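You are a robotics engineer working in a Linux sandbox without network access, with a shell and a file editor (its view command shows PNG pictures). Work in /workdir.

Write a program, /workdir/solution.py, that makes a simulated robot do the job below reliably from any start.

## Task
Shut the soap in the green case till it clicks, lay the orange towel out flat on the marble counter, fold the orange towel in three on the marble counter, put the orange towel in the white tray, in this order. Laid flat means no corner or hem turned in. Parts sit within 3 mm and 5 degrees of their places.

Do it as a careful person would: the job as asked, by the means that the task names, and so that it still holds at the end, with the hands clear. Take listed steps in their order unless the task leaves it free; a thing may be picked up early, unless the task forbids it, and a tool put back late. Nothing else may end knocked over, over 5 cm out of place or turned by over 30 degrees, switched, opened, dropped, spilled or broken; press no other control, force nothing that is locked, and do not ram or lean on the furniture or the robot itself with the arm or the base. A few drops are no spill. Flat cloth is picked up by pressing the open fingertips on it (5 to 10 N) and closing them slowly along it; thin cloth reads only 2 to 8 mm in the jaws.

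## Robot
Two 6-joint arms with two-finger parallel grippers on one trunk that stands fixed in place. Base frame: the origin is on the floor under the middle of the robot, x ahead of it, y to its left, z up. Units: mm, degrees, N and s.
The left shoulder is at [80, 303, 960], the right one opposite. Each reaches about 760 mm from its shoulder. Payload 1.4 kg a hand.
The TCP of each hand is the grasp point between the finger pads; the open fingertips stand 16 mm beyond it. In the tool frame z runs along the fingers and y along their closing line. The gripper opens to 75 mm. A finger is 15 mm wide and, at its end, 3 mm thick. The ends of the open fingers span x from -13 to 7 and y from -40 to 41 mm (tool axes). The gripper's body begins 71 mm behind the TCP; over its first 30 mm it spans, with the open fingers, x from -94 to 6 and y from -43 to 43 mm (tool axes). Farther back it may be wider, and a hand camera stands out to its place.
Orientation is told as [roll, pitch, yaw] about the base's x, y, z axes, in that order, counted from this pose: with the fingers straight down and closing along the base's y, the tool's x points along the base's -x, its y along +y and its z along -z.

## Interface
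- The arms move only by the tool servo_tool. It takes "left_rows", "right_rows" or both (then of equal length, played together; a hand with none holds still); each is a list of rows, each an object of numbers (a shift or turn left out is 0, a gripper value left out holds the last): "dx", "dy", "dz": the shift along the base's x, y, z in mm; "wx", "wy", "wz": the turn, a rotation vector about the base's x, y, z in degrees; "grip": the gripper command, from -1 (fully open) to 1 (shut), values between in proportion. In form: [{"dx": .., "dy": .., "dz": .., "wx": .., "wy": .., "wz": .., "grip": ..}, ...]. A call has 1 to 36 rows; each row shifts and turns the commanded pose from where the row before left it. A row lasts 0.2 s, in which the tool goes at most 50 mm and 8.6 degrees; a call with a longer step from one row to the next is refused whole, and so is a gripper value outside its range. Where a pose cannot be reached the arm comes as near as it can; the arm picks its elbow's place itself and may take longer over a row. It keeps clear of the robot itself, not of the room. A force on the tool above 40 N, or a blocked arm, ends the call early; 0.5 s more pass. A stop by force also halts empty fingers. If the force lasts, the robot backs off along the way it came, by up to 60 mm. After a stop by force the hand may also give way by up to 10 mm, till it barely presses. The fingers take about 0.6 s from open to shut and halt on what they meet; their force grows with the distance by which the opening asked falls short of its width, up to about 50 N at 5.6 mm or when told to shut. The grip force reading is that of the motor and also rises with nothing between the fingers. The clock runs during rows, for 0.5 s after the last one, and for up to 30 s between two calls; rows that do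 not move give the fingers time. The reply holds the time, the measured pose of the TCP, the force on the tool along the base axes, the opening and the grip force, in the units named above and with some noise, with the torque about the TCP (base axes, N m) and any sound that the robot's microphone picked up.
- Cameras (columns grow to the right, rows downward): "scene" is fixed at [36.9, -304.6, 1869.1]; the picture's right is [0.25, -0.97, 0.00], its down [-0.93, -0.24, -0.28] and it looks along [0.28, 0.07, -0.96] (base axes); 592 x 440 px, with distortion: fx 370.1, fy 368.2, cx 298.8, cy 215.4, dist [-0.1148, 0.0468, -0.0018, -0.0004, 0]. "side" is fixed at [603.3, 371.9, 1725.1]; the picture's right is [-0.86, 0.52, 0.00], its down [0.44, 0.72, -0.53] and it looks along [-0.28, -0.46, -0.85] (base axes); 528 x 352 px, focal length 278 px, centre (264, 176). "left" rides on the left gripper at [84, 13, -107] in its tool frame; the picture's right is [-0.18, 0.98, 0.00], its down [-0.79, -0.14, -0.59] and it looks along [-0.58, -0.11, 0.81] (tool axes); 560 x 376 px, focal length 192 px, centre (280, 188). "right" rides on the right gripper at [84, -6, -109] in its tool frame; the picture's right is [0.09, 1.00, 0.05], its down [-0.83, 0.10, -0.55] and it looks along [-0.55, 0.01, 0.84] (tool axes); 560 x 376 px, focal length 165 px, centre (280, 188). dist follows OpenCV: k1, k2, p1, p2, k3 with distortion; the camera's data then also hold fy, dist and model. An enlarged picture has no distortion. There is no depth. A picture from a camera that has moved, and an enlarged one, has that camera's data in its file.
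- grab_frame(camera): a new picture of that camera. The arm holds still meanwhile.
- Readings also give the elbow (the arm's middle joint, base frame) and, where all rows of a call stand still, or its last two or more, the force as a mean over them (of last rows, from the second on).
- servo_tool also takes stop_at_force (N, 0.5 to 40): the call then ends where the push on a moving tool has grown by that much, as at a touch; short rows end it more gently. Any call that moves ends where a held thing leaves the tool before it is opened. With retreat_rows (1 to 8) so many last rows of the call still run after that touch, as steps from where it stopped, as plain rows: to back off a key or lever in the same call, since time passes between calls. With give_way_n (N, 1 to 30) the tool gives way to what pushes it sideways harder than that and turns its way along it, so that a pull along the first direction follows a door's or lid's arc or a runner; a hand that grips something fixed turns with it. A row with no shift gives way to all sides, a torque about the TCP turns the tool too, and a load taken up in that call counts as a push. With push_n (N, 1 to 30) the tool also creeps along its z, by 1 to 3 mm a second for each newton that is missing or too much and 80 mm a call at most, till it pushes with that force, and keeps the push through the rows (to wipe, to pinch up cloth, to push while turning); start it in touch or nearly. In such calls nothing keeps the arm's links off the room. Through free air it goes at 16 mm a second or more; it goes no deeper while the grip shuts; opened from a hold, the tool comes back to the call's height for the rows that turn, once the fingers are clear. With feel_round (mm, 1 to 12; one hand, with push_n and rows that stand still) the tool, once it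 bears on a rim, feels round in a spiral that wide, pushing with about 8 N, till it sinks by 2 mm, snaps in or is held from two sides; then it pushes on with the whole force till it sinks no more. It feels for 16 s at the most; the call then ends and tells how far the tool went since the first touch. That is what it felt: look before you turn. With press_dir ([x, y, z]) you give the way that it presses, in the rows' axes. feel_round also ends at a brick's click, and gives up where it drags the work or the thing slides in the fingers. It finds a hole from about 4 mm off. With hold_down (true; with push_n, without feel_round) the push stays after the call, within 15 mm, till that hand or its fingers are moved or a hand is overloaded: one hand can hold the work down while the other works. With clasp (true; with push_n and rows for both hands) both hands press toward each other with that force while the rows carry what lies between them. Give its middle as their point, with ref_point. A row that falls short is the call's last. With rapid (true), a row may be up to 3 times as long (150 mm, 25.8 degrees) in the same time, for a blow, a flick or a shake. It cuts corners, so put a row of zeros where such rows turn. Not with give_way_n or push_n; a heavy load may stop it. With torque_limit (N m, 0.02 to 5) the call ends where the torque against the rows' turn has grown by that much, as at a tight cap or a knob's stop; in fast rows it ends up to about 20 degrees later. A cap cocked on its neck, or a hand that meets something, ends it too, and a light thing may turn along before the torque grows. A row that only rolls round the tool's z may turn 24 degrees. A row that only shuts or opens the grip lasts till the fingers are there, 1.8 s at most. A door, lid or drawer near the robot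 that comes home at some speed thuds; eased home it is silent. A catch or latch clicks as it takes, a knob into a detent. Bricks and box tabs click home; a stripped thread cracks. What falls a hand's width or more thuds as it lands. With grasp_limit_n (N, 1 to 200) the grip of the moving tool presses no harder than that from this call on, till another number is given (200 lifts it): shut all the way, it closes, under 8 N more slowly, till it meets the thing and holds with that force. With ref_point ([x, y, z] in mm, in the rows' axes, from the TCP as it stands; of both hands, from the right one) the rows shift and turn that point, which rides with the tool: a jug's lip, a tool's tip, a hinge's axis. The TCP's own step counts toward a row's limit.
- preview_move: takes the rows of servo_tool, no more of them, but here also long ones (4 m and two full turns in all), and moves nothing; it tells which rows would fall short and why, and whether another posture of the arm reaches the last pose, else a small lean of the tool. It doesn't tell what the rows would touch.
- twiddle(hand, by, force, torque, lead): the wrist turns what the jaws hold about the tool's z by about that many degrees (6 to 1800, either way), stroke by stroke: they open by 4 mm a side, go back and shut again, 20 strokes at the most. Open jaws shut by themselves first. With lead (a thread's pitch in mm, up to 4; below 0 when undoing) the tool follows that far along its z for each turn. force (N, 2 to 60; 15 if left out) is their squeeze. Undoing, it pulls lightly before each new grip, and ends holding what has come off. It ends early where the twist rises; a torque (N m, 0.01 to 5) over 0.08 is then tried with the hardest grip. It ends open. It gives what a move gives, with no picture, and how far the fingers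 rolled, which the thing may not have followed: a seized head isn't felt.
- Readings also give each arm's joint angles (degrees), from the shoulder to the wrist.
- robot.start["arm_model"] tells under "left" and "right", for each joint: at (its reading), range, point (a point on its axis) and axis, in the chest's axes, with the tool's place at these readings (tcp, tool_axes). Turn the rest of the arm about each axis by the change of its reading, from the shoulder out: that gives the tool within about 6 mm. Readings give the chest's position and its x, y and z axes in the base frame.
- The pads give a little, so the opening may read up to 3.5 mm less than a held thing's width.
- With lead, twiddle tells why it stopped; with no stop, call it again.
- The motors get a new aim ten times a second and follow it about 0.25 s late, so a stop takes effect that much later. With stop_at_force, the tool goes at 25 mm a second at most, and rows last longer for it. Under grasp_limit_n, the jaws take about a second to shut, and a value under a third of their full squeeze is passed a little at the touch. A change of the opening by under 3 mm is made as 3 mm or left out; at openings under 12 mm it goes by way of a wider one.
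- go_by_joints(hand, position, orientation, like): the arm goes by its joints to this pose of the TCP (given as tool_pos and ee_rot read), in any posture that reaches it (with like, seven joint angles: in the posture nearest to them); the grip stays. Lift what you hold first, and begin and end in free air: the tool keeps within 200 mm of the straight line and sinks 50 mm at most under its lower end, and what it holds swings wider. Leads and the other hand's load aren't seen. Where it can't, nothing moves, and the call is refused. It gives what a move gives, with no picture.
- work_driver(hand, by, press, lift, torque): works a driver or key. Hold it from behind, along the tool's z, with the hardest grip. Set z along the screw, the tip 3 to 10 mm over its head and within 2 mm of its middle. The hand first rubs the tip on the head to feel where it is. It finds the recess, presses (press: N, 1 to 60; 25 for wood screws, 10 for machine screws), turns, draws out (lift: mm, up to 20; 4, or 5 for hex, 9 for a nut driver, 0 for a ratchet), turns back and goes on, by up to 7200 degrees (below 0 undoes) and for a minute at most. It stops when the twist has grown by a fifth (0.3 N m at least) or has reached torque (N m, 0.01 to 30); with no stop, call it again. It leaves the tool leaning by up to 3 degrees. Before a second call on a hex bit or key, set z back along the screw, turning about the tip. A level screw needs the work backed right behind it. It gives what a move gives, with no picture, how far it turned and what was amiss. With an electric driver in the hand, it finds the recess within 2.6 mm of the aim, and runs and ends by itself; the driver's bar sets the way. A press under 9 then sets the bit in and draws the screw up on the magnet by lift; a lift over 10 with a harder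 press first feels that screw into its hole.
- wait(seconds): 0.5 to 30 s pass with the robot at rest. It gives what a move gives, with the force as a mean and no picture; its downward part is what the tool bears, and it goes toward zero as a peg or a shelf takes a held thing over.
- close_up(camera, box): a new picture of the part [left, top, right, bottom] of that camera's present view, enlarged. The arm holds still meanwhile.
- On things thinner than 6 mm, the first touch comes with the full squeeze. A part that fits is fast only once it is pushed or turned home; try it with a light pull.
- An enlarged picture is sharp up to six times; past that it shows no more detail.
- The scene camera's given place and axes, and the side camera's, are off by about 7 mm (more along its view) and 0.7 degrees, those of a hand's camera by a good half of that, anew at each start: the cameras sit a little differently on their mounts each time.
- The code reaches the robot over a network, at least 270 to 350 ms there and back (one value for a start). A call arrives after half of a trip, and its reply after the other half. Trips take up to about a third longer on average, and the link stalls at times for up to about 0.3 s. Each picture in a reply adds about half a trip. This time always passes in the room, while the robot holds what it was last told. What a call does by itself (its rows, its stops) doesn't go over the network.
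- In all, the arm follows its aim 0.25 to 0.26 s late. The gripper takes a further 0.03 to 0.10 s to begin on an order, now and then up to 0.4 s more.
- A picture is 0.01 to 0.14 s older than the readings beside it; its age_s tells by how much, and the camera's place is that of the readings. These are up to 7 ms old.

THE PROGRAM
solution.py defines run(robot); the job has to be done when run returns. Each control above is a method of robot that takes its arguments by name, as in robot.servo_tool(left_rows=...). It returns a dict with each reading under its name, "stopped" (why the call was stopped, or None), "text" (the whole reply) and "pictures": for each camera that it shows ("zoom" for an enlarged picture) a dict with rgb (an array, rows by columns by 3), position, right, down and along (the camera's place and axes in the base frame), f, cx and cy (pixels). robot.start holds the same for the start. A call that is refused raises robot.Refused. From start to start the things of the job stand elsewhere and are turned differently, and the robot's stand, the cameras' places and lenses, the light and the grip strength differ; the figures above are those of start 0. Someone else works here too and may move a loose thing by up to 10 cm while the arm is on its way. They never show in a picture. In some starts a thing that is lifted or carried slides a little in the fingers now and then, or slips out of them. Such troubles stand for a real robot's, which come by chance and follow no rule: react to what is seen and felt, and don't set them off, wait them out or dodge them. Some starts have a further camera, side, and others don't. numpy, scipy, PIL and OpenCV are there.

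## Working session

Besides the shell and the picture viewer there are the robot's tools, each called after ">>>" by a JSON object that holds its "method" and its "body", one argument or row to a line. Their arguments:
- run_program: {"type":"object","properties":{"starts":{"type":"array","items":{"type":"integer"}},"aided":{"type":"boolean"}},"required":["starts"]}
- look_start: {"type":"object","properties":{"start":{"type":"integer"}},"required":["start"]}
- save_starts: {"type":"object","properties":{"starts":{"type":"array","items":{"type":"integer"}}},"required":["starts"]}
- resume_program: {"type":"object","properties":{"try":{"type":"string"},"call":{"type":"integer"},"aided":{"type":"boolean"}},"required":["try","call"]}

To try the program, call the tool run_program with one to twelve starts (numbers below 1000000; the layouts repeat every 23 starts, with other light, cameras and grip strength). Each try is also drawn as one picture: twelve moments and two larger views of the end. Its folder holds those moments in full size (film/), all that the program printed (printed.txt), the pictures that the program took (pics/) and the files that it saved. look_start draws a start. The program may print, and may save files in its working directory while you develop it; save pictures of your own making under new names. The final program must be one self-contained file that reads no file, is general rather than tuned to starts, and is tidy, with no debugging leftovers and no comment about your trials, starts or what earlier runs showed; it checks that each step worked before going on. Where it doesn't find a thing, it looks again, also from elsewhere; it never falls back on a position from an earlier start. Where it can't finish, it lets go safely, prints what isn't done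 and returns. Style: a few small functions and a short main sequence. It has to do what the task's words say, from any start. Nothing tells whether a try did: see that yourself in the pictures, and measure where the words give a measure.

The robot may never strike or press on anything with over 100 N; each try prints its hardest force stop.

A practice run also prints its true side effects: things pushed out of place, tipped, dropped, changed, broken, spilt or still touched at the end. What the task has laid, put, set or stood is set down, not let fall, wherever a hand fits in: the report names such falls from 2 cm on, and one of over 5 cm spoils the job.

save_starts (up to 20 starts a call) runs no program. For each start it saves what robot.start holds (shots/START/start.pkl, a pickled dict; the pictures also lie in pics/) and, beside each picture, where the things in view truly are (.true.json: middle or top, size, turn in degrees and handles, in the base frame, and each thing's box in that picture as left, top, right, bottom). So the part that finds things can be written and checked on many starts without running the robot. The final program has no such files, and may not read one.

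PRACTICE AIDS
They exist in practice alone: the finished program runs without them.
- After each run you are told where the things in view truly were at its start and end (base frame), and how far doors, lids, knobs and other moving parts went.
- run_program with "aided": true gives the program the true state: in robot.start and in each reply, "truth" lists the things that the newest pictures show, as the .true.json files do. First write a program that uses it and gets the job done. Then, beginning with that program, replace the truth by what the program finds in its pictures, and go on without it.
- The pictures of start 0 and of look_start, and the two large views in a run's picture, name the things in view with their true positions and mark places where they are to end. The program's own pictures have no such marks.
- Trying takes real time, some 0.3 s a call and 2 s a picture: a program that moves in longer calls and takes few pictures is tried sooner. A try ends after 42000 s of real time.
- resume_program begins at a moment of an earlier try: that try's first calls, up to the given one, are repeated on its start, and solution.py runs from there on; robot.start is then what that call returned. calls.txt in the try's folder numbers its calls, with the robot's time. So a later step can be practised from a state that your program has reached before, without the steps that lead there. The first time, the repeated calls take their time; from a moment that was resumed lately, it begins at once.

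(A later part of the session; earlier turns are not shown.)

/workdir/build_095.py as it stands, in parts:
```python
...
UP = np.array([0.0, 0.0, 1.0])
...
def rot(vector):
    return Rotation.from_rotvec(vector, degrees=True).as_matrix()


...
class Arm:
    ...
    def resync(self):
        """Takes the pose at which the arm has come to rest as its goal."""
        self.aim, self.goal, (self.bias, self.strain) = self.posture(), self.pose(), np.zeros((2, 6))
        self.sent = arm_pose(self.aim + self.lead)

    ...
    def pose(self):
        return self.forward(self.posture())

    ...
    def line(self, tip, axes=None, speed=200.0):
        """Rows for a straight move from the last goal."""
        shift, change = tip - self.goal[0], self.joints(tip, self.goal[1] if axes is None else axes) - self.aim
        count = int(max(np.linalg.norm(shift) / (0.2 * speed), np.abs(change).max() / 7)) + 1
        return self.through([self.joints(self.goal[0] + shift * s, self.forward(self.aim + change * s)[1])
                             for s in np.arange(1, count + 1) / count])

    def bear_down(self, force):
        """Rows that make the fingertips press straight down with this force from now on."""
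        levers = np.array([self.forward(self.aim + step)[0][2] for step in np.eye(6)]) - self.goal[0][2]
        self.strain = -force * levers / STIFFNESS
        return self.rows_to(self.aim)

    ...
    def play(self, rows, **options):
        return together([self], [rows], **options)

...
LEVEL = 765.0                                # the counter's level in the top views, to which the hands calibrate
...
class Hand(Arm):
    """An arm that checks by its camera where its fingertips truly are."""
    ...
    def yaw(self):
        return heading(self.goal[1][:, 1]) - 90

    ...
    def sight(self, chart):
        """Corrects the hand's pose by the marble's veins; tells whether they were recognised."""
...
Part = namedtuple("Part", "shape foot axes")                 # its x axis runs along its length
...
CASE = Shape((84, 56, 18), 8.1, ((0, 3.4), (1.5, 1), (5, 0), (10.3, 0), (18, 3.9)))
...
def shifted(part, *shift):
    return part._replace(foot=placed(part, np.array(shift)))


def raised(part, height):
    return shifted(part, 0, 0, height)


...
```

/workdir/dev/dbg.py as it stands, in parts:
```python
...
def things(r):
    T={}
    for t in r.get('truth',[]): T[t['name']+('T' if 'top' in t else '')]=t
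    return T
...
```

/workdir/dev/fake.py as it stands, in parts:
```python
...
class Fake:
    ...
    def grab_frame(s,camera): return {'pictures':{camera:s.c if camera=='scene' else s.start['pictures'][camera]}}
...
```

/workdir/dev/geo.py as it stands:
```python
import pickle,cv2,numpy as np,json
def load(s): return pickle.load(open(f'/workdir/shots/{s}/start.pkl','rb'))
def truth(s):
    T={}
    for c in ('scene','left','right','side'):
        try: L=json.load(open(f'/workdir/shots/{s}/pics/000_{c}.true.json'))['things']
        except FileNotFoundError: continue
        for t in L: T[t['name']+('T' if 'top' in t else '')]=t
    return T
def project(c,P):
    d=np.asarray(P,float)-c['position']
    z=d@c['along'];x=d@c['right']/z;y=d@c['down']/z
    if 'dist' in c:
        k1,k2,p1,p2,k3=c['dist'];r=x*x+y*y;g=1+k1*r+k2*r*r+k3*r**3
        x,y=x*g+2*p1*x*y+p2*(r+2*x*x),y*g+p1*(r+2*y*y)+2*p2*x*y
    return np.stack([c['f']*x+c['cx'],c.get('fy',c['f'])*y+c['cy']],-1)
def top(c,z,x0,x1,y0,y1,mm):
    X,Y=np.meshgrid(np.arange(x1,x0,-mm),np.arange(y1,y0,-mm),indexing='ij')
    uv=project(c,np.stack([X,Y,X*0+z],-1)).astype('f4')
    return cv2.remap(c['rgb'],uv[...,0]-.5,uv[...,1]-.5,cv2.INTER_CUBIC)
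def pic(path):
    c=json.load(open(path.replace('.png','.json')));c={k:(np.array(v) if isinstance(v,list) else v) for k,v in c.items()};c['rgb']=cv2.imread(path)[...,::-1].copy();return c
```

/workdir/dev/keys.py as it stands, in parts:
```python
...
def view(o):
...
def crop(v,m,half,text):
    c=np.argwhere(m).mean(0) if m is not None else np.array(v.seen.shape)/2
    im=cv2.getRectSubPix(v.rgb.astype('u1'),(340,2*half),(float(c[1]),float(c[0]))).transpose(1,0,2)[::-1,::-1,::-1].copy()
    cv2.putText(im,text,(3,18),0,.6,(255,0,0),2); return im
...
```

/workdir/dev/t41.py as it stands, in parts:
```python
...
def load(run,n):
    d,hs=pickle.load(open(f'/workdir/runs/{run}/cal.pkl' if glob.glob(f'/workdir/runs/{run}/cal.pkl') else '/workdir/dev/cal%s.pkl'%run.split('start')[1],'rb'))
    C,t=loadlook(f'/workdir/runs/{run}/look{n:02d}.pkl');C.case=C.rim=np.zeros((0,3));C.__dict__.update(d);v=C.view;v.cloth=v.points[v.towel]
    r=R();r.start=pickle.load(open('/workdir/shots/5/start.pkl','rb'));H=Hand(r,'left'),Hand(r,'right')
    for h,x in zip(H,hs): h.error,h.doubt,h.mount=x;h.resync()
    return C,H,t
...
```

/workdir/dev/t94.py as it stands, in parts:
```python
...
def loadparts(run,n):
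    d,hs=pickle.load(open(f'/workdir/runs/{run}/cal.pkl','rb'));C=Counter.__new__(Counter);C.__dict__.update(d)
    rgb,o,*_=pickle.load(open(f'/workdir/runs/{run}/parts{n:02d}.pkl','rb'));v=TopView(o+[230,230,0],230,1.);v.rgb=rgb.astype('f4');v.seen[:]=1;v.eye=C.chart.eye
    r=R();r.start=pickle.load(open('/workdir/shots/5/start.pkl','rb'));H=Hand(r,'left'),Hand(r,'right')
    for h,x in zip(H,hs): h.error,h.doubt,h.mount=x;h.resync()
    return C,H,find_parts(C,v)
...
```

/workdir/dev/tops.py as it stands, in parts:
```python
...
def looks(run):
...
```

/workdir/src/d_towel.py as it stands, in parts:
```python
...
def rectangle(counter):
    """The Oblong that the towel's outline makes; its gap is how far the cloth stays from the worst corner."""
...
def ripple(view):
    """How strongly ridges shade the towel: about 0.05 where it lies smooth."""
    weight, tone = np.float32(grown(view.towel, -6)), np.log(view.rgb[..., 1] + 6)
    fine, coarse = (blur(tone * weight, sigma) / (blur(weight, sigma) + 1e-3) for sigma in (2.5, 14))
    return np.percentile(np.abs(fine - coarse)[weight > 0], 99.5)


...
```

View /workdir/v/a.png

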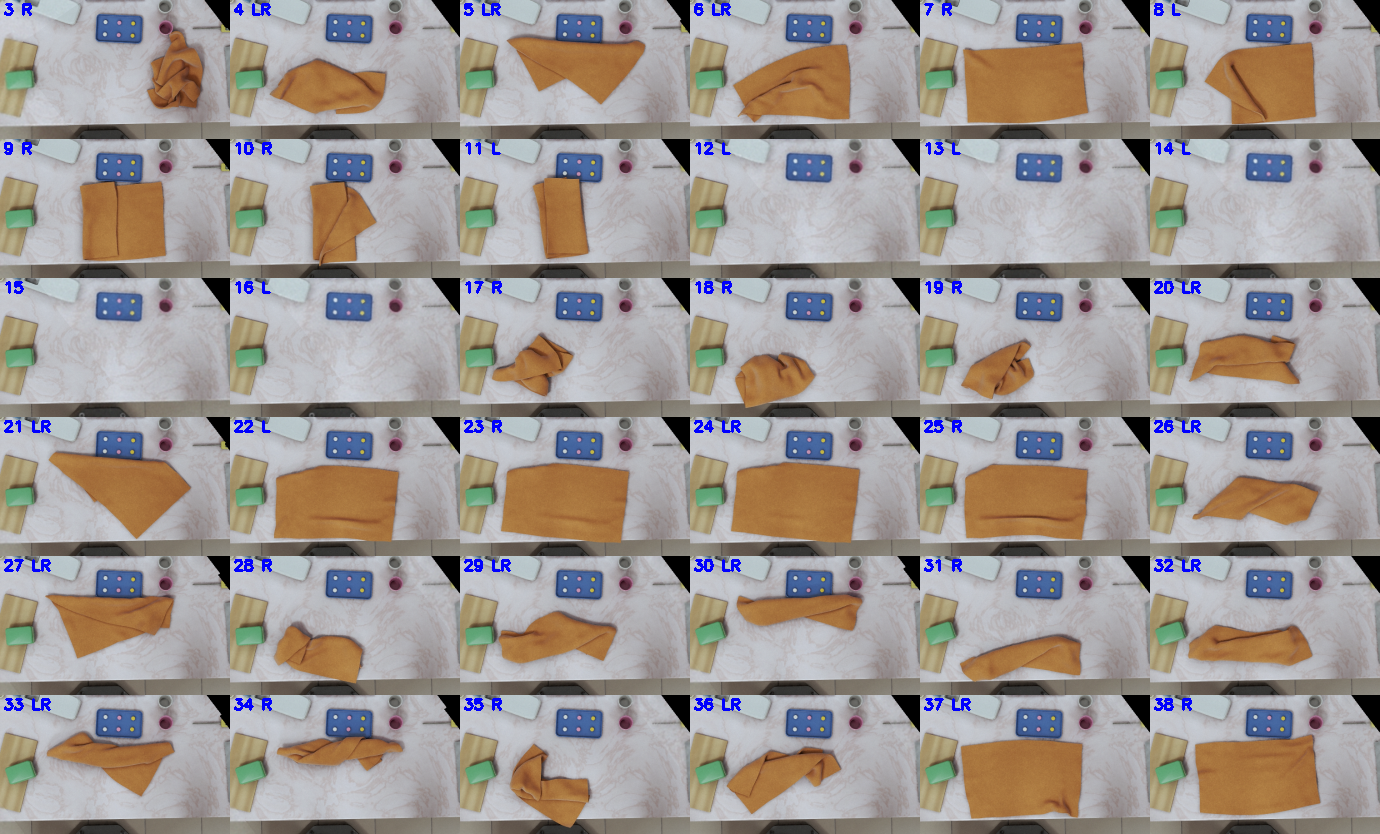

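```bash
cd /workdir/dev && cat > trays.py <<'E'
"""trays.py RUNDIR:a:b ...: close looks with measures -> v/a.png"""
import sys; sys.path[:0]=['/workdir/dev','/workdir/src']
src=open('/workdir/dev/keys.py').read().split('rows=[]')[0]; exec(src)
from d_towel import ripple, rectangle
from types import SimpleNamespace as NS
ims=[]
for arg in sys.argv[1:]:
    run,a,b=arg.split(':'); L=looks(run)
    for i in range(int(a),min(int(b)+1,len(L))):
        v,m=view(L[i])
        if m is None: continue
        v.towel=m; v.cloth=v.points[m]; s=rectangle(NS(view=v,yaw=0))
        print(run[-3:],i,'deep %.0f wide %.0f gap %.1f ripple %.2f'%(s.deep,s.wide,s.gap,ripple(v)),'need %.2f %.2f'%(max(s.gap/16,abs(s.deep-250)/25,abs(s.wide-133)/25),ripple(v)/.38))
        ims.append(crop(v,m,120,f'{run[-3:]} {i}'))
n=min(len(ims),8); ims+=[ims[0]*0]*(-len(ims)%n)
im=np.vstack([np.hstack(ims[i:i+n]) for i in range(0,len(ims),n)])
cv2.imwrite('/workdir/v/a.png',cv2.resize(im,None,fx=.7,fy=.7,interpolation=cv2.INTER_AREA))
E
python trays.py 095_start159:11:15 095_start155:13:15 095_start160:23:25
```

```text
159 11 deep 259 wide 143 gap 6.5 ripple 0.13 need 0.41 0.35
159 12 deep 198 wide 148 gap 10.2 ripple 0.45 need 2.09 1.19
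159 13 deep 209 wide 143 gap 11.0 ripple 0.53 need 1.66 1.40
159 14 deep 200 wide 146 gap 20.0 ripple 0.48 need 2.02 1.28
159 15 deep 216 wide 164 gap 56.6 ripple 0.48 need 3.54 1.27
155 13 deep 287 wide 140 gap 13.7 ripple 0.88 need 1.46 2.31
155 14 deep 239 wide 132 gap 16.8 ripple 0.15 need 1.05 0.38
155 15 deep 252 wide 128 gap 14.4 ripple 0.27 need 0.90 0.72
160 23 deep 252 wide 138 gap 5.7 ripple 0.14 need 0.35 0.37
160 24 deep 225 wide 133 gap 10.7 ripple 0.23 need 1.01 0.60
160 25 deep 237 wide 133 gap 7.1 ripple 0.28 need 0.53 0.74
```

View /workdir/v/a.png

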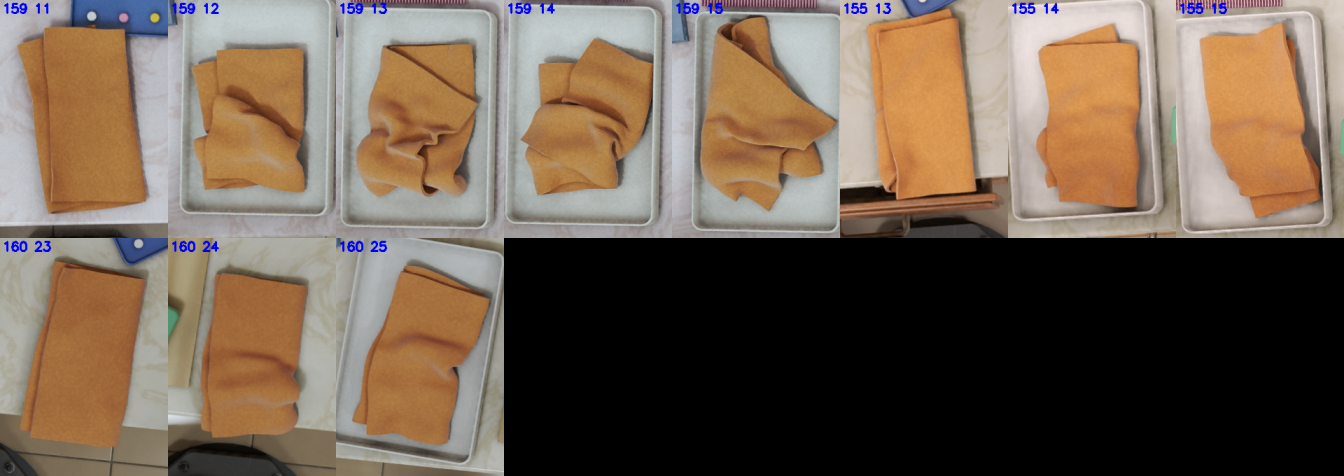

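```bash
cd /workdir && ls shots/0 shots/0/pics start0/pics | head -40; python - <<'E'
import json,glob
f=sorted(glob.glob('/workdir/shots/0/pics/*scene*.true.json'))[0]
d=json.load(open(f))
L=d if isinstance(d,list) else d.get('things',d)
for t in L:
    s=json.dumps(t)
    if 'soap' in s or 'goal' in s: print(s[:420])
E
ls notes* *.md 2>/dev/null; ls runs/094_start150; tail -3 runs/094_start150/printed.txt | cut -c1-250
```

```text
shots/0:
pics
start.pkl

shots/0/pics:
000_left.json
000_left.png
000_left.true.json
000_right.json
000_right.png
000_right.true.json
000_scene.json
000_scene.png
000_scene.true.json
000_side.json
000_side.png
000_side.true.json

start0/pics:
000_left.json
000_left.png
000_right.json
000_right.png
000_scene.json
000_scene.png
000_side.json
000_side.png
{"name": "green soap case", "centre": [474.0, -38.0, 777.0], "size": [56.0, 84.0, 18.0], "yaw": 76.0, "tilt": 0, "foot_top_z": [768.0, 786.0], "box": [237, 153, 263, 180]}
{"name": "small soap cake", "centre": [371.0, -26.0, 779.0], "size": [36.0, 62.0, 22.0], "yaw": 22.0, "tilt": 0, "foot_top_z": [768.0, 790.0], "box": [226, 187, 247, 201]}
{"name": "soap case lid", "centre": [587.0, -108.0, 776.0], "size": [56.0, 84.0, 20.0], "yaw": 137.0, "tilt": 6, "foot_top_z": [762.0, 790.0], "box": [268, 127, 294, 154]}
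{"name": "soap board", "centre": [484.0, -44.0, 765.0], "size": [240.0, 110.0, 6.0], "yaw": -3.0, "tilt": 0, "foot_top_z": [762.0, 768.0], "box": [224, 129, 277, 204]}
cal.pkl
calls.txt
d01.png
d02.png
d03.png
d04.png
d05.png
d06.png
d07.png
d08.png
d09.png
d10.png
d11.png
d12.png
d13.png
d14.png
d15.png
d16.png
d17.png
d18.png
d19.png
d20.png
d21.png
d22.png
d23.png
d24.png
d25.png
d26.png
d27.png
d28.png
d29.png
d30.png
d31.png
d32.png
d33.png
film
film.png
log.txt
look03.pkl
look04.pkl
look05.pkl
look06.pkl
look07.pkl
look08.pkl
look09.pkl
look10.pkl
look11.pkl
look12.pkl
look13.pkl
look14.pkl
look15.pkl
parts01.pkl
parts02.pkl
pics
printed.txt
ref02.pkl
ref03.pkl
ref04.pkl
ref05.pkl
ref06.pkl
ref07.pkl
ref08.pkl
ref09.pkl
ref10.pkl
ref11.pkl
ref13.pkl
ref14.pkl
ref15.pkl
ref16.pkl
ref17.pkl
ref18.pkl
ref19.pkl
ref20.pkl
sight.txt
solution.py
[0.34, 0.49, 0.6, 0.9, 0.97, 1.03, 1.04, 1.05, 0.8, 0.73, 0.43, 0.4, 0.35] click 210s done 759s 
```

View /workdir/start0/pics/000_left.png

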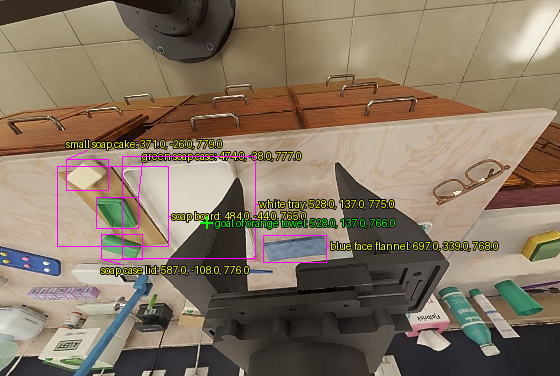

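```bash
cd /workdir; sed -n 1,40p runs/094_start150/log.txt | cut -c1-190
```

```text
mount [-4.9 -2.5  4.4] touch 2.4 -0.09
mount [-1.8  3.9  1.1] touch 2.1 -0.09
room 121.0 -109.0 258.0 robot [-341.7   52.4 -765. ]
  | part 0.036
  | part 0.036
  | part 0.056
  | part 0.056
take 0.0 left -5.0
  soap 0 -0 0% t0 100;w 35.4
  soap -0 -1 0% t0 97;  soap 0 0 0% t0 89;  case 6 -3 0% t0 93;  soap -0 0 0% t0 94;  case 1 -0 0% t0 96;   down  cake [-1.3 -0.6 38. ] 0.0 0 
  soap -0 -0 0% t0 93;  case -1 0 0% t0 87;   down  cake [ 0.9 -0.4 23. ] 0.0 0 
  soap 1 0 0% t0 94;  case 1 0 0% t0 80;   down  cake [-0. -0. 12.] 0.0 1 
   free  cake [-0.9  0.4  6. ] 0.0 0 
  | part 0.035
  | part 0.040
  | part 0.056
  | part 0.055
  case 0 -0 0% t0 100;  soap 0 0 0% t0 100;seen [-0.1  0.5  0.1]
take 7.0 left 0.0
  lid -0 1 0% t2 99;w 56.8
  lid -3 -0 0% t5 95;  case 7 -4 0% t0 100;  case -1 0 0% t0 100;   down   lid [ 0.2 -2.2 49. ] 0.0 3 
  case 1 -0 0% t0 100;  case 0 -0 0% t0 100;   down   lid [-0.4 -0.9 27. ] 0.0 3 
   down   lid [-4.5 -0.4 19. ] 0.0 4 
   squeezed   lid [-5.4  0.  16. ] 0.0 5 case ([497.0, 165.0, 774.0], 22.0, 0)
   free   lid [-5.4  0.  16. ] 0.0 5 
   pushed   lid [ 1.3  0.6 14. ] 0.0 0 case ([503.0, 155.0, 774.0], 22.0, 0)
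   24 {'heard': 'snap'}  lid [-0. -0. 13.] 0.0 0 

LOOK d21 215s 0.34 215x153 g25 r0.47 0.33 [[139, -290, -3], [231, -407, -4], [299, -448, 1], [20, -433, -2]]
  pinch right at [  46. -418.] yaw 21 lean 0 err [-1.3  1.   3.4] 5.4 c3 30 w 4.6

LOOK d22 269s 0.49 151x345 g39 r0.36 0.47 [[3, -104, 5], [210, -309, 3], [78, -206, -3], [99, 76, 14]]
  pair [400.   7.]
  pair [388.   4.]
  pinch left at [108.  53.] yaw -63 lean 0 err [-0.3 -0.2  4.4] 7.9 c3 24 w 4.6
  pinch right at [ 169. -292.] yaw -9 lean 10 err [ 1.  -0.2  2.6] 4.7 c1 45 w 5.2
  | 311 0
  | 327 1
  | 343 -2
  | 359 -1
```

```bash
cd /workdir && cat dev/harness.py | head -40; grep -n "DBG" src/f_soap.py | cut -c1-220
```

```text
import sys; sys.path[:0]=['/workdir/dev','/workdir/src']
from g_main import *
from hooks import wrap,S
import pickle,dbg
def setup(robot):
    H=Hand(robot,'left'),Hand(robot,'right')
    if robot.start['time_s']>5:
        d,hs=pickle.load(open('/workdir/dev/cal%d.pkl'%dbg.startno(),'rb'));C=Counter.__new__(Counter);C.start=-np.inf;C.__dict__.update(d,robot=robot,hands=H)
        for h,x in zip(H,hs): h.error,h.doubt,h.mount=x;h.resync()
        C.look();S['C']=C;H[0].post=H[1].post=C.find_post()
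        return C,H
    C=S['C']=Counter(robot,H)
    for h in H: calibrate(C,h)
    pickle.dump(({k:v for k,v in C.__dict__.items() if k not in('robot','hands','view')},[(h.error,h.doubt,h.mount) for h in H]),open('cal.pkl','wb'))
    print('room',C.end.round(),C.middle.round(),C.far.round(),'robot',C.local(np.zeros(3)))
    return C,H
@wrap
def run(robot):
    C,H=setup(robot)
    try: shut_soap(C,H);S['say']='click %ds'%max(h.reply['time_s'] for h in H)
    except Failed as e: S['say']=str(e)
    stow_towel(C,H);S['say']+=' done %ds'%max(h.reply['time_s'] for h in H)
80:    DBG("fit", camera, guess, cover, change, drawn(change), edges, seen, scale, share)
90:    DBG("say", "  |", "part", "%.3f" % score)
114:    DBG("parts", counter, view, parts, board)
201:    DBG("true", hand, "free")
208:    DBG("say", "take", plan.flaw, hand.side, rotvec(hold[1] @ DOWN)[1].round())
219:        DBG("shut", hand)
261:        DBG("true", hand, "down")
279:    DBG("true", hand, "squeezed")
284:    DBG("true", hand, "pushed")
294:    DBG("true", hand, force)
306:        DBG("true", hand, "down")
320:    DBG("say", "seen", case and soap and np.r_[((levelled(soap).foot - case.foot) @ case.axes)[:2], rotvec(soap.axes @ case.axes.T)[2]])
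439:    for attempt in range(DBG("tries", 24)):
```

```bash
cd /workdir && grep -n -A14 "def true\|=='true'\|== 'true'" dev/hooks.py | cut -c1-260 | head -40; grep -n -A12 "def rel\|def truth" dev/hooks.py dev/dbg.py | cut -c1-220 | head -50; ls runs/095_start155/film | head -20
```

```text
69:    if what=='true' and a[1]=='slid' and S.get('v'): return print('slid',a[0].pose()[0]-a[0].goal[0])
70-    if what=='tries': return S.get('tries',45)
71-    if what=='sight': print(*a,file=open('sight.txt','a'));return len(a)==1 and print('ns',end=' ')
72-    if what=='near':
73-        import cv2;from f_soap import placed,raised,CASE
74-        h,p=a;tip,ax=h.pose();c=raised(p,-13);cam=h.picture((placed(c)-tip)@ax,30);dbg._n[0]+=1;cv2.imwrite('d%02d.png'%dbg._n[0],cam['rgb'][...,::-1])
75-        pickle.dump((cam,h.pose(),c.shape.size,c.foot,c.axes),open('near%02d.pkl'%dbg._n[0],'wb'));return
76-    if what=='offset': return a[0]._replace(foot=a[0].foot+a[0].axes@S.get('offset',[0,0,0])) if a[1].size[2]==20 else a[0]
77:    if what=='true':
78-        from a_arm import rot,UP,wrapped
79-        h=a[0];r=S['robot'].grab_frame(camera=h.side);T=dbg.things(r);c=T.get('green soap case') or S.get('case');S['case']=c
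80-        print('  ',a[1],dbg.extra(h.reply) or '',end=' ');sg=1 if not c or rot(UP*(c['yaw']+90))[:,0]@h.goal[1][:,0]<0 else np.array([-1,-1,1])
81-        for n in('soap case lid','small soap cake'):
82-            t=T.get(n)
83-            if t and c and np.linalg.norm(np.subtract(t['centre'],c['centre'])[:2])<40: print(n[-4:],np.subtract(t['centre'],c['centre'])@rot(UP*(c['yaw']+90))*sg,wrapped(t['yaw']-c['yaw'],180),t['tilt'],end=' ');break
84-        print(*(['case',c and (c['centre'],c['yaw'],c['tilt'])] if a[1] in('slid','pushed','squeezed') else []),*([T['soap case lid']['centre'],T['soap case lid']['yaw']] if a[1]=='slid' and 'soap case lid' in T else []));return
85-    return _DBG(what,*a)
00_0s.png
01_30s.png
02_79s.png
03_112s.png
04_177s.png
05_249s.png
06_342s.png
07_462s.png
08_582s.png
09_643s.png
10_717s.png
11_761s.png
```

```bash
cd /workdir && sed -i "s/t\['tilt'\],end=' ');break/t['tilt'],end=' ')/" dev/hooks.py && sed -i "s/if a\[1\] in('slid','pushed','squeezed') else/if a[1] in('slid','pushed','squeezed','down',6,12,18,24) else/" dev/hooks.py && sed '$d' dev/harness.py > dev/soap_only.py && cp dev/soap_only.py solution.py && tail -4 solution.py
```

```text
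def run(robot):
    C,H=setup(robot)
    try: shut_soap(C,H);S['say']='click %ds'%max(h.reply['time_s'] for h in H)
    except Failed as e: S['say']=str(e)
```

>>> {"method": "run_program", "body": {
  "starts": [155,158],
  "aided": true
}}

```text
start 155: the program ran to its end; ended at 183 s after 104 calls; force stops 0; side effects: none; picture: runs/096_start155/film.png
truly, at the start (base frame, mm): green soap case middle [401.0, 269.0, 774.0], turned -1.0 degrees; small soap cake middle [333.0, 204.0, 775.0], turned 0.0 degrees; soap case lid middle [489.0, 183.0, 774.0], turned 54.0 degrees; orange towel middle [466.0, -336.0, 777.0], its own corners [[440.0, -240.0, 761.0], [545.0, -347.0, 761.0], [617.0, -378.0, 774.0], [333.0, -399.0, 762.0]], 35% lying open; marble counter top [422.0, 266.0, 759.0], turned -86.0 degrees; white tray top [428.0, 435.0, 762.0], turned 3.0 degrees; white tray middle [428.0, 435.0, 771.0], turned 3.0 degrees; soap board middle [419.0, 237.0, 761.0], turned -5.0 degrees; tablet middle [570.0, -110.0, 765.0], turned 28.0 degrees; tablet counting tray middle [588.0, -100.0, 763.0], turned -62.0 degrees; tablet middle [591.0, -149.0, 765.0], turned 28.0 degrees; tablet middle [605.0, -91.0, 765.0], turned 28.0 degrees; tablet middle [626.0, -131.0, 765.0], turned 28.0 degrees; rechargeable battery middle [305.0, -12.0, 557.0], turned 157.0 degrees; comb middle [614.0, 480.0, 761.0], turned -88.0 degrees; blue face flannel middle [567.0, 667.0, 764.0], its own corners [[544.0, 576.0, 761.0], [544.0, 578.0, 767.0], [519.0, 743.0, 767.0], [515.0, 742.0, 761.0]], 56% lying open
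truly, at the end (base frame, mm): green soap case middle [401.0, 256.0, 774.0], turned -2.0 degrees; small soap cake middle [401.0, 254.0, 780.0], turned -1.0 degrees; soap case lid middle [401.0, 256.0, 787.0], turned -2.0 degrees; orange towel middle [466.0, -336.0, 777.0], its own corners [[440.0, -240.0, 761.0], [545.0, -347.0, 761.0], [617.0, -378.0, 774.0], [333.0, -399.0, 762.0]], 35% lying open; marble counter top [422.0, 266.0, 759.0], turned -86.0 degrees; white tray top [428.0, 435.0, 762.0], turned 3.0 degrees; soap board middle [419.0, 237.0, 761.0], turned -5.0 degrees; white tray middle [428.0, 435.0, 771.0], turned 3.0 degrees; crusher lever middle [630.0, 226.0, 903.0], turned to 80.0 degrees (shut 0.0, open 80.0); tablet crusher middle [654.0, 157.0, 791.0], turned 19.0 degrees; comb middle [614.0, 480.0, 761.0], turned -88.0 degrees; hearing aid dish middle [738.0, 310.0, 765.0], turned -55.0 degrees; top hearing drawer middle [403.0, 49.0, 576.0], slid to 66.6 (shut 0.0, open 380.0); top tablet drawer middle [439.0, 483.0, 576.0], slid to 0.0 (shut 0.0, open 380.0); right hearing aid middle [751.0, 290.0, 767.0], turned -55.0 degrees; rechargeable battery middle [802.0, 169.0, 783.0], turned 9.0 degrees
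truly, parts that move: top hearing drawer slides from 0 (shut) to 380 (open) mm: 66.6 at the start, 66.6 to 66.6 on the way, 66.6 at the end; saturday lid turns from 0 (shut) to 115 (open) degrees: -0 at the start, -0 to -0 on the way, -0 at the end; crusher lever turns from 0 (shut) to 80 (open) degrees: 80 at the start, 80 to 80 on the way, 80 at the end; top tablet drawer slides from 0 (shut) to 380 (open) mm: 0 at the start, 0 to 0 on the way, 0 at the end
None click 182s

start 158: the program ran to its end; ended at 188 s after 127 calls; force stops 0; side effects: none; picture: runs/096_start158/film.png
truly, at the start (base frame, mm): green soap case middle [362.0, 72.0, 786.0], turned 21.0 degrees; small soap cake middle [303.0, 35.0, 788.0], turned -153.0 degrees; soap case lid middle [483.0, 55.0, 787.0], turned 153.0 degrees; orange towel middle [337.0, -479.0, 788.0], its own corners [[319.0, -380.0, 774.0], [414.0, -496.0, 774.0], [489.0, -530.0, 774.0], [190.0, -522.0, 776.0]], 38% lying open; marble counter top [394.0, 114.0, 771.0], turned -94.0 degrees; white tray top [432.0, 292.0, 775.0], turned -4.0 degrees; white tray middle [432.0, 292.0, 783.0], turned -4.0 degrees; tablet counting tray middle [509.0, -253.0, 776.0], turned -93.0 degrees; medicine cup middle [500.0, -425.0, 791.0], turned -4.0 degrees; medicine cup middle [570.0, -431.0, 791.0], turned -4.0 degrees; blue face flannel middle [596.0, 489.0, 776.0], its own corners [[560.0, 403.0, 774.0], [560.0, 405.0, 780.0], [560.0, 572.0, 780.0], [556.0, 572.0, 774.0]], 56% lying open; wednesday lid middle [631.0, -275.0, 794.0], turned to -0.0 degrees (shut 0.0, open 115.0); thursday lid middle [629.0, -303.0, 794.0], turned to -0.0 degrees (shut 0.0, open 115.0); tuesday lid middle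 [633.0, -247.0, 794.0], turned to -0.0 degrees (shut 0.0, open 115.0); friday lid middle [626.0, -331.0, 794.0], turned to -0.0 degrees (shut 0.0, open 115.0); monday lid middle [635.0, -219.0, 794.0], turned to -0.0 degrees (shut 0.0, open 115.0)
truly, at the end (base frame, mm): green soap case middle [367.0, 61.0, 786.0], turned 21.0 degrees; small soap cake middle [371.0, 60.0, 792.0], turned -160.0 degrees; soap case lid middle [367.0, 61.0, 799.0], turned 21.0 degrees; orange towel middle [337.0, -479.0, 788.0], its own corners [[319.0, -380.0, 774.0], [414.0, -496.0, 774.0], [489.0, -530.0, 774.0], [190.0, -522.0, 776.0]], 38% lying open; marble counter top [394.0, 114.0, 771.0], turned -94.0 degrees; white tray top [432.0, 292.0, 775.0], turned -4.0 degrees; soap board middle [382.0, 72.0, 774.0], turned 6.0 degrees; crusher lever middle [595.0, 22.0, 915.0], turned to 80.0 degrees (shut 0.0, open 80.0); white tray middle [432.0, 292.0, 783.0], turned -4.0 degrees; tablet crusher middle [589.0, -51.0, 804.0], turned -4.0 degrees; right hearing aid middle [649.0, 102.0, 780.0], turned -100.0 degrees; hearing aid dish middle [653.0, 125.0, 778.0], turned -100.0 degrees; left hearing aid middle [657.0, 147.0, 780.0], turned -100.0 degrees; top hearing drawer middle [410.0, -102.0, 589.0], slid to 0.0 (shut 0.0, open 380.0); grey face flannel middle [325.0, -667.0, 776.0], its own corners [[425.0, -714.0, 774.0], [424.0, -713.0, 780.0], [227.0, -708.0, 780.0], [226.0, -711.0, 774.0]], 55% lying open; tablet counting tray middle [509.0, -253.0, 776.0], turned -93.0 degrees
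truly, parts that move: wednesday lid turns from 0 (shut) to 115 (open) degrees: -0 at the start, -0 to -0 on the way, -0 at the end; thursday lid turns from 0 (shut) to 115 (open) degrees: -0 at the start, -0 to -0 on the way, -0 at the end; tuesday lid turns from 0 (shut) to 115 (open) degrees: -0 at the start, -0 to -0 on the way, -0 at the end; friday lid turns from 0 (shut) to 115 (open) degrees: -0 at the start, -0 to -0 on the way, -0 at the end; monday lid turns from 0 (shut) to 115 (open) degrees: -0 at the start, -0 to -0 on the way, -0 at the end; top hearing drawer slides from 0 (shut) to 380 (open) mm: 0 at the start, 0 to 0 on the way, 0 at the end; crusher lever turns from 0 (shut) to 80 (open) degrees: 80 at the start, 80 to 80 on the way, 80 at the end; sunday lid turns from 0 (shut) to 115 (open) degrees: -0 at the start, -0 to -0 on the way, -0 at the end
None click 187s
```

```bash
cd /workdir && cp build_095.py solution.py; for s in 155 158; do grep -o "\(down\|free\|squeezed\|pushed\|seen\|  [0-9]* \({.*}\)\? *lid\).*" runs/096_start$s/log.txt | cut -c1-150; echo; done
```

```text
down  cake [ 2.  1. 40.] 1.0 1 case ([401.0, 269.0, 774.0], -1.0, 0)
down  cake [ 1.  0. 22.] 1.0 1 case ([401.0, 269.0, 774.0], -1.0, 0)
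down  cake [1. 0. 8.] 0.0 1 case ([401.0, 269.0, 774.0], -1.0, 0)
free  cake [1. 0. 6.] 1.0 0 
seen [1.7 0.2 0.4]
down   lid [ 1.9  3.  49. ] 1.0 0 cake [1. 0. 6.] 1.0 0 case ([401.0, 269.0, 774.0], -1.0, 0)
down   lid [-0.  1. 26.] 0.0 1 cake [1. 0. 6.] 1.0 0 case ([401.0, 269.0, 774.0], -1.0, 0)
down   lid [-2. -0. 19.] 0.0 1 cake [2. 0. 6.] 1.0 1 case ([401.0, 270.0, 774.0], -1.0, 1)
squeezed   lid [-0. -0. 14.] 0.0 0 cake [2. 0. 6.] 1.0 0 case ([402.0, 271.0, 774.0], -1.0, 0)
free   lid [-0. -0. 14.] 0.0 0 cake [2. 0. 6.] 1.0 0 
pushed   lid [-0. -0. 14.] 0.0 0 cake [2.  0.1 6. ] 1.0 0 case ([401.0, 256.0, 774.0], -2.0, 0)
  18 {'heard': 'snap'}  lid [-0. -0. 13.] 0.0 0 cake [2.  0.1 7. ] 1.0 0 case ([401.0, 256.0, 773.0], -2.0, 0)

down  cake [-0.7 -1.9 40. ] 0.0 0 case ([362.0, 72.0, 786.0], 21.0, 0)
down  cake [-0. -0. 24.] 0.0 0 case ([362.0, 72.0, 786.0], 21.0, 0)
down  cake [ 0.9 -0.4 13. ] 0.0 1 case ([362.0, 72.0, 786.0], 21.0, 0)
free  cake [ 0.9 -0.4  6. ] 0.0 0 
seen [1.3 0.  0.1]
down   lid [ 1.9 -0.7 50. ] 0.0 1 cake [ 0.9 -0.4  6. ] 0.0 0 case ([362.0, 72.0, 786.0], 21.0, 0)
down   lid [-0. -0. 29.] 0.0 1 cake [ 0.9 -0.4  6. ] 0.0 0 case ([362.0, 72.0, 786.0], 21.0, 0)
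down   lid [-4.1  0.5 19. ] 0.0 0 cake [ 0.9 -0.4  6. ] 0.0 0 case ([362.0, 72.0, 786.0], 21.0, 0)
squeezed   lid [-6.3  0.3 16. ] 0.0 5 cake [ 0.9 -0.4  6. ] 0.0 0 case ([362.0, 72.0, 786.0], 21.0, 0)
free   lid [-6.3  0.3 16. ] 0.0 5 cake [ 0.9 -0.4  6. ] 0.0 0 
pushed   lid [-0. -0. 14.] 0.0 0 cake [-0.9  0.4  6. ] 0.0 0 case ([366.0, 61.0, 786.0], 21.0, 0)
  18 {'heard': 'snap'}  lid [-0.4 -0.9 13. ] 0.0 0 cake [2.9 2.1 6. ] -1.0 0 case ([367.0, 62.0, 786.0], 21.0, 0)
```

```bash
cd /workdir && cat dev/mk.sh; tail -14 runs/096_start158/calls.txt; sed -n 286,297p src/f_soap.py; grep -n -A6 "def things" dev/dbg.py
```

```text
#!/bin/bash
cat > /workdir/solution.py <<F
import sys; sys.path[:0]=['/workdir/dev','/workdir/src']
from x_fold import *
@wrap
def run(robot):
    C,H=setup(robot)
    $1
F
114 171.3 s servo_tool
115 173.2 s servo_tool
116 174.4 s servo_tool
117 175.6 s servo_tool
118 176.7 s servo_tool
119 177.9 s servo_tool
120 179.1 s servo_tool
121 180.3 s servo_tool
122 180.7 s grab_frame
123 183.1 s servo_tool
124 184.3 s servo_tool
125 185.6 s servo_tool
126 185.9 s grab_frame
127 187.8 s servo_tool

def press_home(hand, case):
    """Presses on the middle of the lid, harder and harder, until it clicks."""
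    top = raised(case, 32).foot
    hand.play(hand.line(top + 18 * UP, speed=80) + hand.line(top, speed=40))
    for force in (6, 12, 18, 24, 30):
        if "snap" in hand.heard or not hand.play(hand.bear_down(force) + [{}]):
            break
    DBG("true", hand, force)
    hand.play(hand.bear_down(0) + [{}] + hand.line(top + 50 * UP, speed=100))
    return "snap" in hand.heard

4:def things(r):
5-    T={}
6-    for t in r.get('truth',[]): T[t['name']+('T' if 'top' in t else '')]=t
7-    return T
8-def zoom(robot,P,mm,cam='scene',cams=None):
9-    c=(cams or robot.start['pictures'])[cam];u,v=project(c,P);h=mm*c['f']/np.linalg.norm(c['position']-P)
10-    H,W=c['rgb'].shape[:2]
```

```bash
cd /workdir && cmp solution.py build_095.py && ls runs | tail -3; cat > dev/x_press.py <<'E'
import sys; sys.path[:0]=['/workdir/dev','/workdir/src']
from g_main import *
import dbg
def show(robot,h,tag):
    T=dbg.things(robot.grab_frame(camera='left'));c,l,s=(T.get(n) for n in('green soap case','soap case lid','small soap cake'))
    print(tag,h.reply.get('heard') or '','F',np.round(h.reply['left_contact_force']),'case',c['centre'],c['tilt'],'lid',np.subtract(l['centre'],c['centre']),l['tilt'],'soap',np.subtract(s['centre'],c['centre']),s['tilt'])
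def begin(robot,run):
    import pickle
    h=Hand(robot,'left');d,hs=pickle.load(open(f'/workdir/runs/{run}/cal.pkl','rb'));h.error,h.doubt,h.mount=hs[0];h.resync()
    h.sight(d['chart']);tip,ax=h.pose();A=rot(UP*h.yaw())
    case=Part(CASE,np.r_[(tip+58*A[:,0])[:2],LEVEL+6],A)
    return h,case
E
cat > solution.py <<'E'
import sys; sys.path[:0]=['/workdir/dev','/workdir/src']
from x_press import *
def run(robot):
    h,case=begin(robot,'096_start158');show(robot,h,'start')
    top=raised(shifted(case,5,0,0),32).foot
    h.play(h.line(top+18*UP,speed=80));show(robot,h,'over')
    h.play(h.line(top,speed=40));show(robot,h,'on')
    for f in (6,12,18,24,30):
        if 'snap' in h.heard: break
        h.play(h.bear_down(f)+[{}]);show(robot,h,f)
    robot.wait(seconds=2);show(robot,h,'held')
    h.play(h.bear_down(0)+[{}]+h.line(top+50*UP,speed=100));show(robot,h,'off')
    robot.wait(seconds=20);show(robot,h,'later')
E
```

```text
095_start160
096_start155
096_start158
```

>>> {"method": "resume_program", "body": {
  "try": "096_start158",
  "call": 121,
  "aided": true
}}

```text
start 158: the program ran to its end; ended at 216 s after 16 calls; force stops 0; side effects: none; picture: runs/097_start158/film.png
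truly, at the start (base frame, mm): green soap case middle [362.0, 72.0, 786.0], turned 21.0 degrees; small soap cake middle [303.0, 35.0, 788.0], turned -153.0 degrees; soap case lid middle [483.0, 55.0, 787.0], turned 153.0 degrees; orange towel middle [337.0, -479.0, 788.0], its own corners [[319.0, -380.0, 774.0], [414.0, -496.0, 774.0], [489.0, -530.0, 774.0], [190.0, -522.0, 776.0]], 38% lying open; marble counter top [394.0, 114.0, 771.0], turned -94.0 degrees; white tray top [432.0, 292.0, 775.0], turned -4.0 degrees; white tray middle [432.0, 292.0, 783.0], turned -4.0 degrees; tablet counting tray middle [509.0, -253.0, 776.0], turned -93.0 degrees; medicine cup middle [500.0, -425.0, 791.0], turned -4.0 degrees; medicine cup middle [570.0, -431.0, 791.0], turned -4.0 degrees; blue face flannel middle [596.0, 489.0, 776.0], its own corners [[560.0, 403.0, 774.0], [560.0, 405.0, 780.0], [560.0, 572.0, 780.0], [556.0, 572.0, 774.0]], 56% lying open; wednesday lid middle [631.0, -275.0, 794.0], turned to -0.0 degrees (shut 0.0, open 115.0); thursday lid middle [629.0, -303.0, 794.0], turned to -0.0 degrees (shut 0.0, open 115.0); tuesday lid middle [633.0, -247.0, 794.0], turned to -0.0 degrees (shut 0.0, open 115.0); friday lid middle [626.0, -331.0, 794.0], turned to -0.0 degrees (shut 0.0, open 115.0); monday lid middle [635.0, -219.0, 794.0], turned to -0.0 degrees (shut 0.0, open 115.0)
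truly, at the end (base frame, mm): green soap case middle [369.0, 61.0, 786.0], turned 21.0 degrees; small soap cake middle [373.0, 60.0, 792.0], turned -159.0 degrees; soap case lid middle [369.0, 61.0, 799.0], turned 21.0 degrees; orange towel middle [337.0, -479.0, 788.0], its own corners [[319.0, -380.0, 774.0], [414.0, -496.0, 774.0], [489.0, -530.0, 774.0], [190.0, -522.0, 776.0]], 38% lying open; marble counter top [394.0, 114.0, 771.0], turned -94.0 degrees; white tray top [432.0, 292.0, 775.0], turned -4.0 degrees; soap board middle [382.0, 73.0, 774.0], turned 6.0 degrees; crusher lever middle [595.0, 22.0, 915.0], turned to 80.0 degrees (shut 0.0, open 80.0); white tray middle [432.0, 292.0, 783.0], turned -4.0 degrees; tablet crusher middle [589.0, -51.0, 804.0], turned -4.0 degrees; right hearing aid middle [649.0, 102.0, 780.0], turned -100.0 degrees; hearing aid dish middle [653.0, 125.0, 778.0], turned -100.0 degrees; left hearing aid middle [657.0, 147.0, 780.0], turned -100.0 degrees; top hearing drawer middle [410.0, -102.0, 589.0], slid to 0.0 (shut 0.0, open 380.0); grey face flannel middle [325.0, -667.0, 776.0], its own corners [[425.0, -714.0, 774.0], [424.0, -713.0, 780.0], [227.0, -708.0, 780.0], [226.0, -711.0, 774.0]], 55% lying open; tablet counting tray middle [509.0, -253.0, 776.0], turned -93.0 degrees
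truly, parts that move: wednesday lid turns from 0 (shut) to 115 (open) degrees: -0 at the start, -0 to -0 on the way, -0 at the end; thursday lid turns from 0 (shut) to 115 (open) degrees: -0 at the start, -0 to -0 on the way, -0 at the end; tuesday lid turns from 0 (shut) to 115 (open) degrees: -0 at the start, -0 to -0 on the way, -0 at the end; friday lid turns from 0 (shut) to 115 (open) degrees: -0 at the start, -0 to -0 on the way, -0 at the end; monday lid turns from 0 (shut) to 115 (open) degrees: -0 at the start, -0 to -0 on the way, -0 at the end; top hearing drawer slides from 0 (shut) to 380 (open) mm: 0 at the start, 0 to 0 on the way, 0 at the end; crusher lever turns from 0 (shut) to 80 (open) degrees: 80 at the start, 80 to 80 on the way, 80 at the end; sunday lid turns from 0 (shut) to 115 (open) degrees: -0 at the start, -0 to -0 on the way, -0 at the end
ns start  F [ 4. -2.  0.] case [366.0, 61.0, 786.0] 0 lid [ 0.  0. 14.] 0 soap [0. 1. 6.] 0
over  F [-6.  6. -0.] case [366.0, 61.0, 786.0] 0 lid [ 0.  0. 14.] 0 soap [0. 1. 6.] 0
on  F [ 2. -1.  3.] case [366.0, 61.0, 786.0] 0 lid [ 0.  0. 14.] 0 soap [0. 1. 6.] 0
6  F [ 1. -1.  8.] case [366.0, 61.0, 786.0] 0 lid [ 0.  0. 14.] 1 soap [3. 0. 6.] 0
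12 snap F [-1.  0. 13.] case [367.0, 61.0, 786.0] 0 lid [ 0.  0. 13.] 0 soap [ 4. -1.  6.] 0
held snap F [-1.  0. 13.] case [368.0, 61.0, 786.0] 0 lid [ 0.  0. 13.] 0 soap [ 4. -1.  6.] 0
off  F [-0.  0. -5.] case [369.0, 61.0, 786.0] 0 lid [ 0.  0. 13.] 0 soap [ 4. -1.  6.] 0
later  F [-0.  0. -5.] case [369.0, 61.0, 786.0] 0 lid [ 0.  0. 13.] 0 soap [ 4. -1.  6.] 0
```

```bash
cd /workdir && cat runs/0[6-9]*/log.txt | grep -o "^ *[0-9]* {'heard': 'snap'}" | sort | uniq -c; cat > solution.py <<'E'
import sys; sys.path[:0]=['/workdir/dev','/workdir/src']
from x_press import *
def run(robot):
    h,case=begin(robot,'096_start158')
    top=raised(shifted(case,5,0,0),32).foot
    h.play(h.line(top+18*UP,speed=80))
    h.play(h.line(top,speed=40));show(robot,h,'on')
    for f in (20,30):
        if 'snap' in h.heard: break
        h.play(h.bear_down(f)+[{}]);show(robot,h,f)
    robot.wait(seconds=2);show(robot,h,'held')
    h.play(h.bear_down(0)+[{}]+h.line(top+50*UP,speed=100));show(robot,h,'off')
E
```

```text
     17    18 {'heard': 'snap'}
      4    24 {'heard': 'snap'}
```

>>> {"method": "resume_program", "body": {
  "try": "096_start158",
  "call": 121,
  "aided": true
}}

```text
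start 158: the program crashed; ended at 185 s after 4 calls; force stops 0; side effects: none; picture: runs/098_start158/film.png
truly, at the start (base frame, mm): green soap case middle [362.0, 72.0, 786.0], turned 21.0 degrees; small soap cake middle [303.0, 35.0, 788.0], turned -153.0 degrees; soap case lid middle [483.0, 55.0, 787.0], turned 153.0 degrees; orange towel middle [337.0, -479.0, 788.0], its own corners [[319.0, -380.0, 774.0], [414.0, -496.0, 774.0], [489.0, -530.0, 774.0], [190.0, -522.0, 776.0]], 38% lying open; marble counter top [394.0, 114.0, 771.0], turned -94.0 degrees; white tray top [432.0, 292.0, 775.0], turned -4.0 degrees; white tray middle [432.0, 292.0, 783.0], turned -4.0 degrees; tablet counting tray middle [509.0, -253.0, 776.0], turned -93.0 degrees; medicine cup middle [500.0, -425.0, 791.0], turned -4.0 degrees; medicine cup middle [570.0, -431.0, 791.0], turned -4.0 degrees; blue face flannel middle [596.0, 489.0, 776.0], its own corners [[560.0, 403.0, 774.0], [560.0, 405.0, 780.0], [560.0, 572.0, 780.0], [556.0, 572.0, 774.0]], 56% lying open; wednesday lid middle [631.0, -275.0, 794.0], turned to -0.0 degrees (shut 0.0, open 115.0); thursday lid middle [629.0, -303.0, 794.0], turned to -0.0 degrees (shut 0.0, open 115.0); tuesday lid middle [633.0, -247.0, 794.0], turned to -0.0 degrees (shut 0.0, open 115.0); friday lid middle [626.0, -331.0, 794.0], turned to -0.0 degrees (shut 0.0, open 115.0); monday lid middle [635.0, -219.0, 794.0], turned to -0.0 degrees (shut 0.0, open 115.0)
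truly, at the end (base frame, mm): green soap case middle [366.0, 61.0, 786.0], turned 21.0 degrees; soap case lid middle [366.0, 61.0, 800.0], turned 21.0 degrees; orange towel middle [337.0, -479.0, 788.0], its own corners [[319.0, -380.0, 774.0], [414.0, -496.0, 774.0], [489.0, -530.0, 774.0], [190.0, -522.0, 776.0]], 38% lying open; marble counter top [394.0, 114.0, 771.0], turned -94.0 degrees; white tray top [432.0, 292.0, 775.0], turned -4.0 degrees; soap board middle [382.0, 72.0, 774.0], turned 6.0 degrees; white tray middle [432.0, 292.0, 783.0], turned -4.0 degrees; crusher lever middle [595.0, 22.0, 915.0], turned to 80.0 degrees (shut 0.0, open 80.0); tablet crusher middle [589.0, -51.0, 804.0], turned -4.0 degrees; right hearing aid middle [649.0, 102.0, 780.0], turned -100.0 degrees; top hearing drawer middle [410.0, -102.0, 589.0], slid to 0.0 (shut 0.0, open 380.0); hearing aid dish middle [653.0, 125.0, 778.0], turned -100.0 degrees; left hearing aid middle [657.0, 147.0, 780.0], turned -100.0 degrees; grey face flannel middle [325.0, -667.0, 776.0], its own corners [[425.0, -714.0, 774.0], [424.0, -713.0, 780.0], [227.0, -708.0, 780.0], [226.0, -711.0, 774.0]], 55% lying open; tablet counting tray middle [509.0, -253.0, 776.0], turned -93.0 degrees; comb middle [631.0, 297.0, 773.0], turned -100.0 degrees
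truly, parts that move: wednesday lid turns from 0 (shut) to 115 (open) degrees: -0 at the start, -0 to -0 on the way, -0 at the end; thursday lid turns from 0 (shut) to 115 (open) degrees: -0 at the start, -0 to -0 on the way, -0 at the end; tuesday lid turns from 0 (shut) to 115 (open) degrees: -0 at the start, -0 to -0 on the way, -0 at the end; friday lid turns from 0 (shut) to 115 (open) degrees: -0 at the start, -0 to -0 on the way, -0 at the end; monday lid turns from 0 (shut) to 115 (open) degrees: -0 at the start, -0 to -0 on the way, -0 at the end; crusher lever turns from 0 (shut) to 80 (open) degrees: 80 at the start, 80 to 80 on the way, 80 at the end; top tablet drawer slides from 0 (shut) to 380 (open) mm: 0 at the start, 0 to 0 on the way, 0 at the end; top hearing drawer slides from 0 (shut) to 380 (open) mm: 0 at the start, 0 to 0 on the way, 0 at the end
ns Traceback (most recent call last):
  File "<frozen runpy>", line 203, in _run_module_as_main
  File "<frozen runpy>", line 88, in _run_code
  File "solution.py", line 7, in run
    h.play(h.line(top,speed=40));show(robot,h,'on')
                                 ~~~~^^^^^^^^^^^^^^
  File "/workdir/dev/x_press.py", line 6, in show
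    print(tag,h.reply.get('heard') or '','F',np.round(h.reply['left_contact_force']),'case',c['centre'],c['tilt'],'lid',np.subtract(l['centre'],c['centre']),l['tilt'],'soap',np.subtract(s['centre'],c['centre']),s['tilt'])
                                                                                                                                                                                          ~^^^^^^^^^^
TypeError: 'NoneType' object is not subscriptable
```

```bash
cd /workdir && python - <<'E'
s=open('dev/x_press.py').read()
a=s.index("    print(tag"); b=s.index("def begin")
s=s[:a]+"""    print(tag,h.reply.get('heard') or '','F',np.round(h.reply['left_contact_force']),'case',c and (c['centre'],c['tilt']),'lid',c and l and np.subtract(l['centre'],c['centre']),'soap',c and s and np.subtract(s['centre'],c['centre']))
"""+s[b:]
open('dev/x_press.py','w').write(s)
E
head -8 solution.py
```

```text
import sys; sys.path[:0]=['/workdir/dev','/workdir/src']
from x_press import *
def run(robot):
    h,case=begin(robot,'096_start158')
    top=raised(shifted(case,5,0,0),32).foot
    h.play(h.line(top+18*UP,speed=80))
    h.play(h.line(top,speed=40));show(robot,h,'on')
    for f in (20,30):
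```

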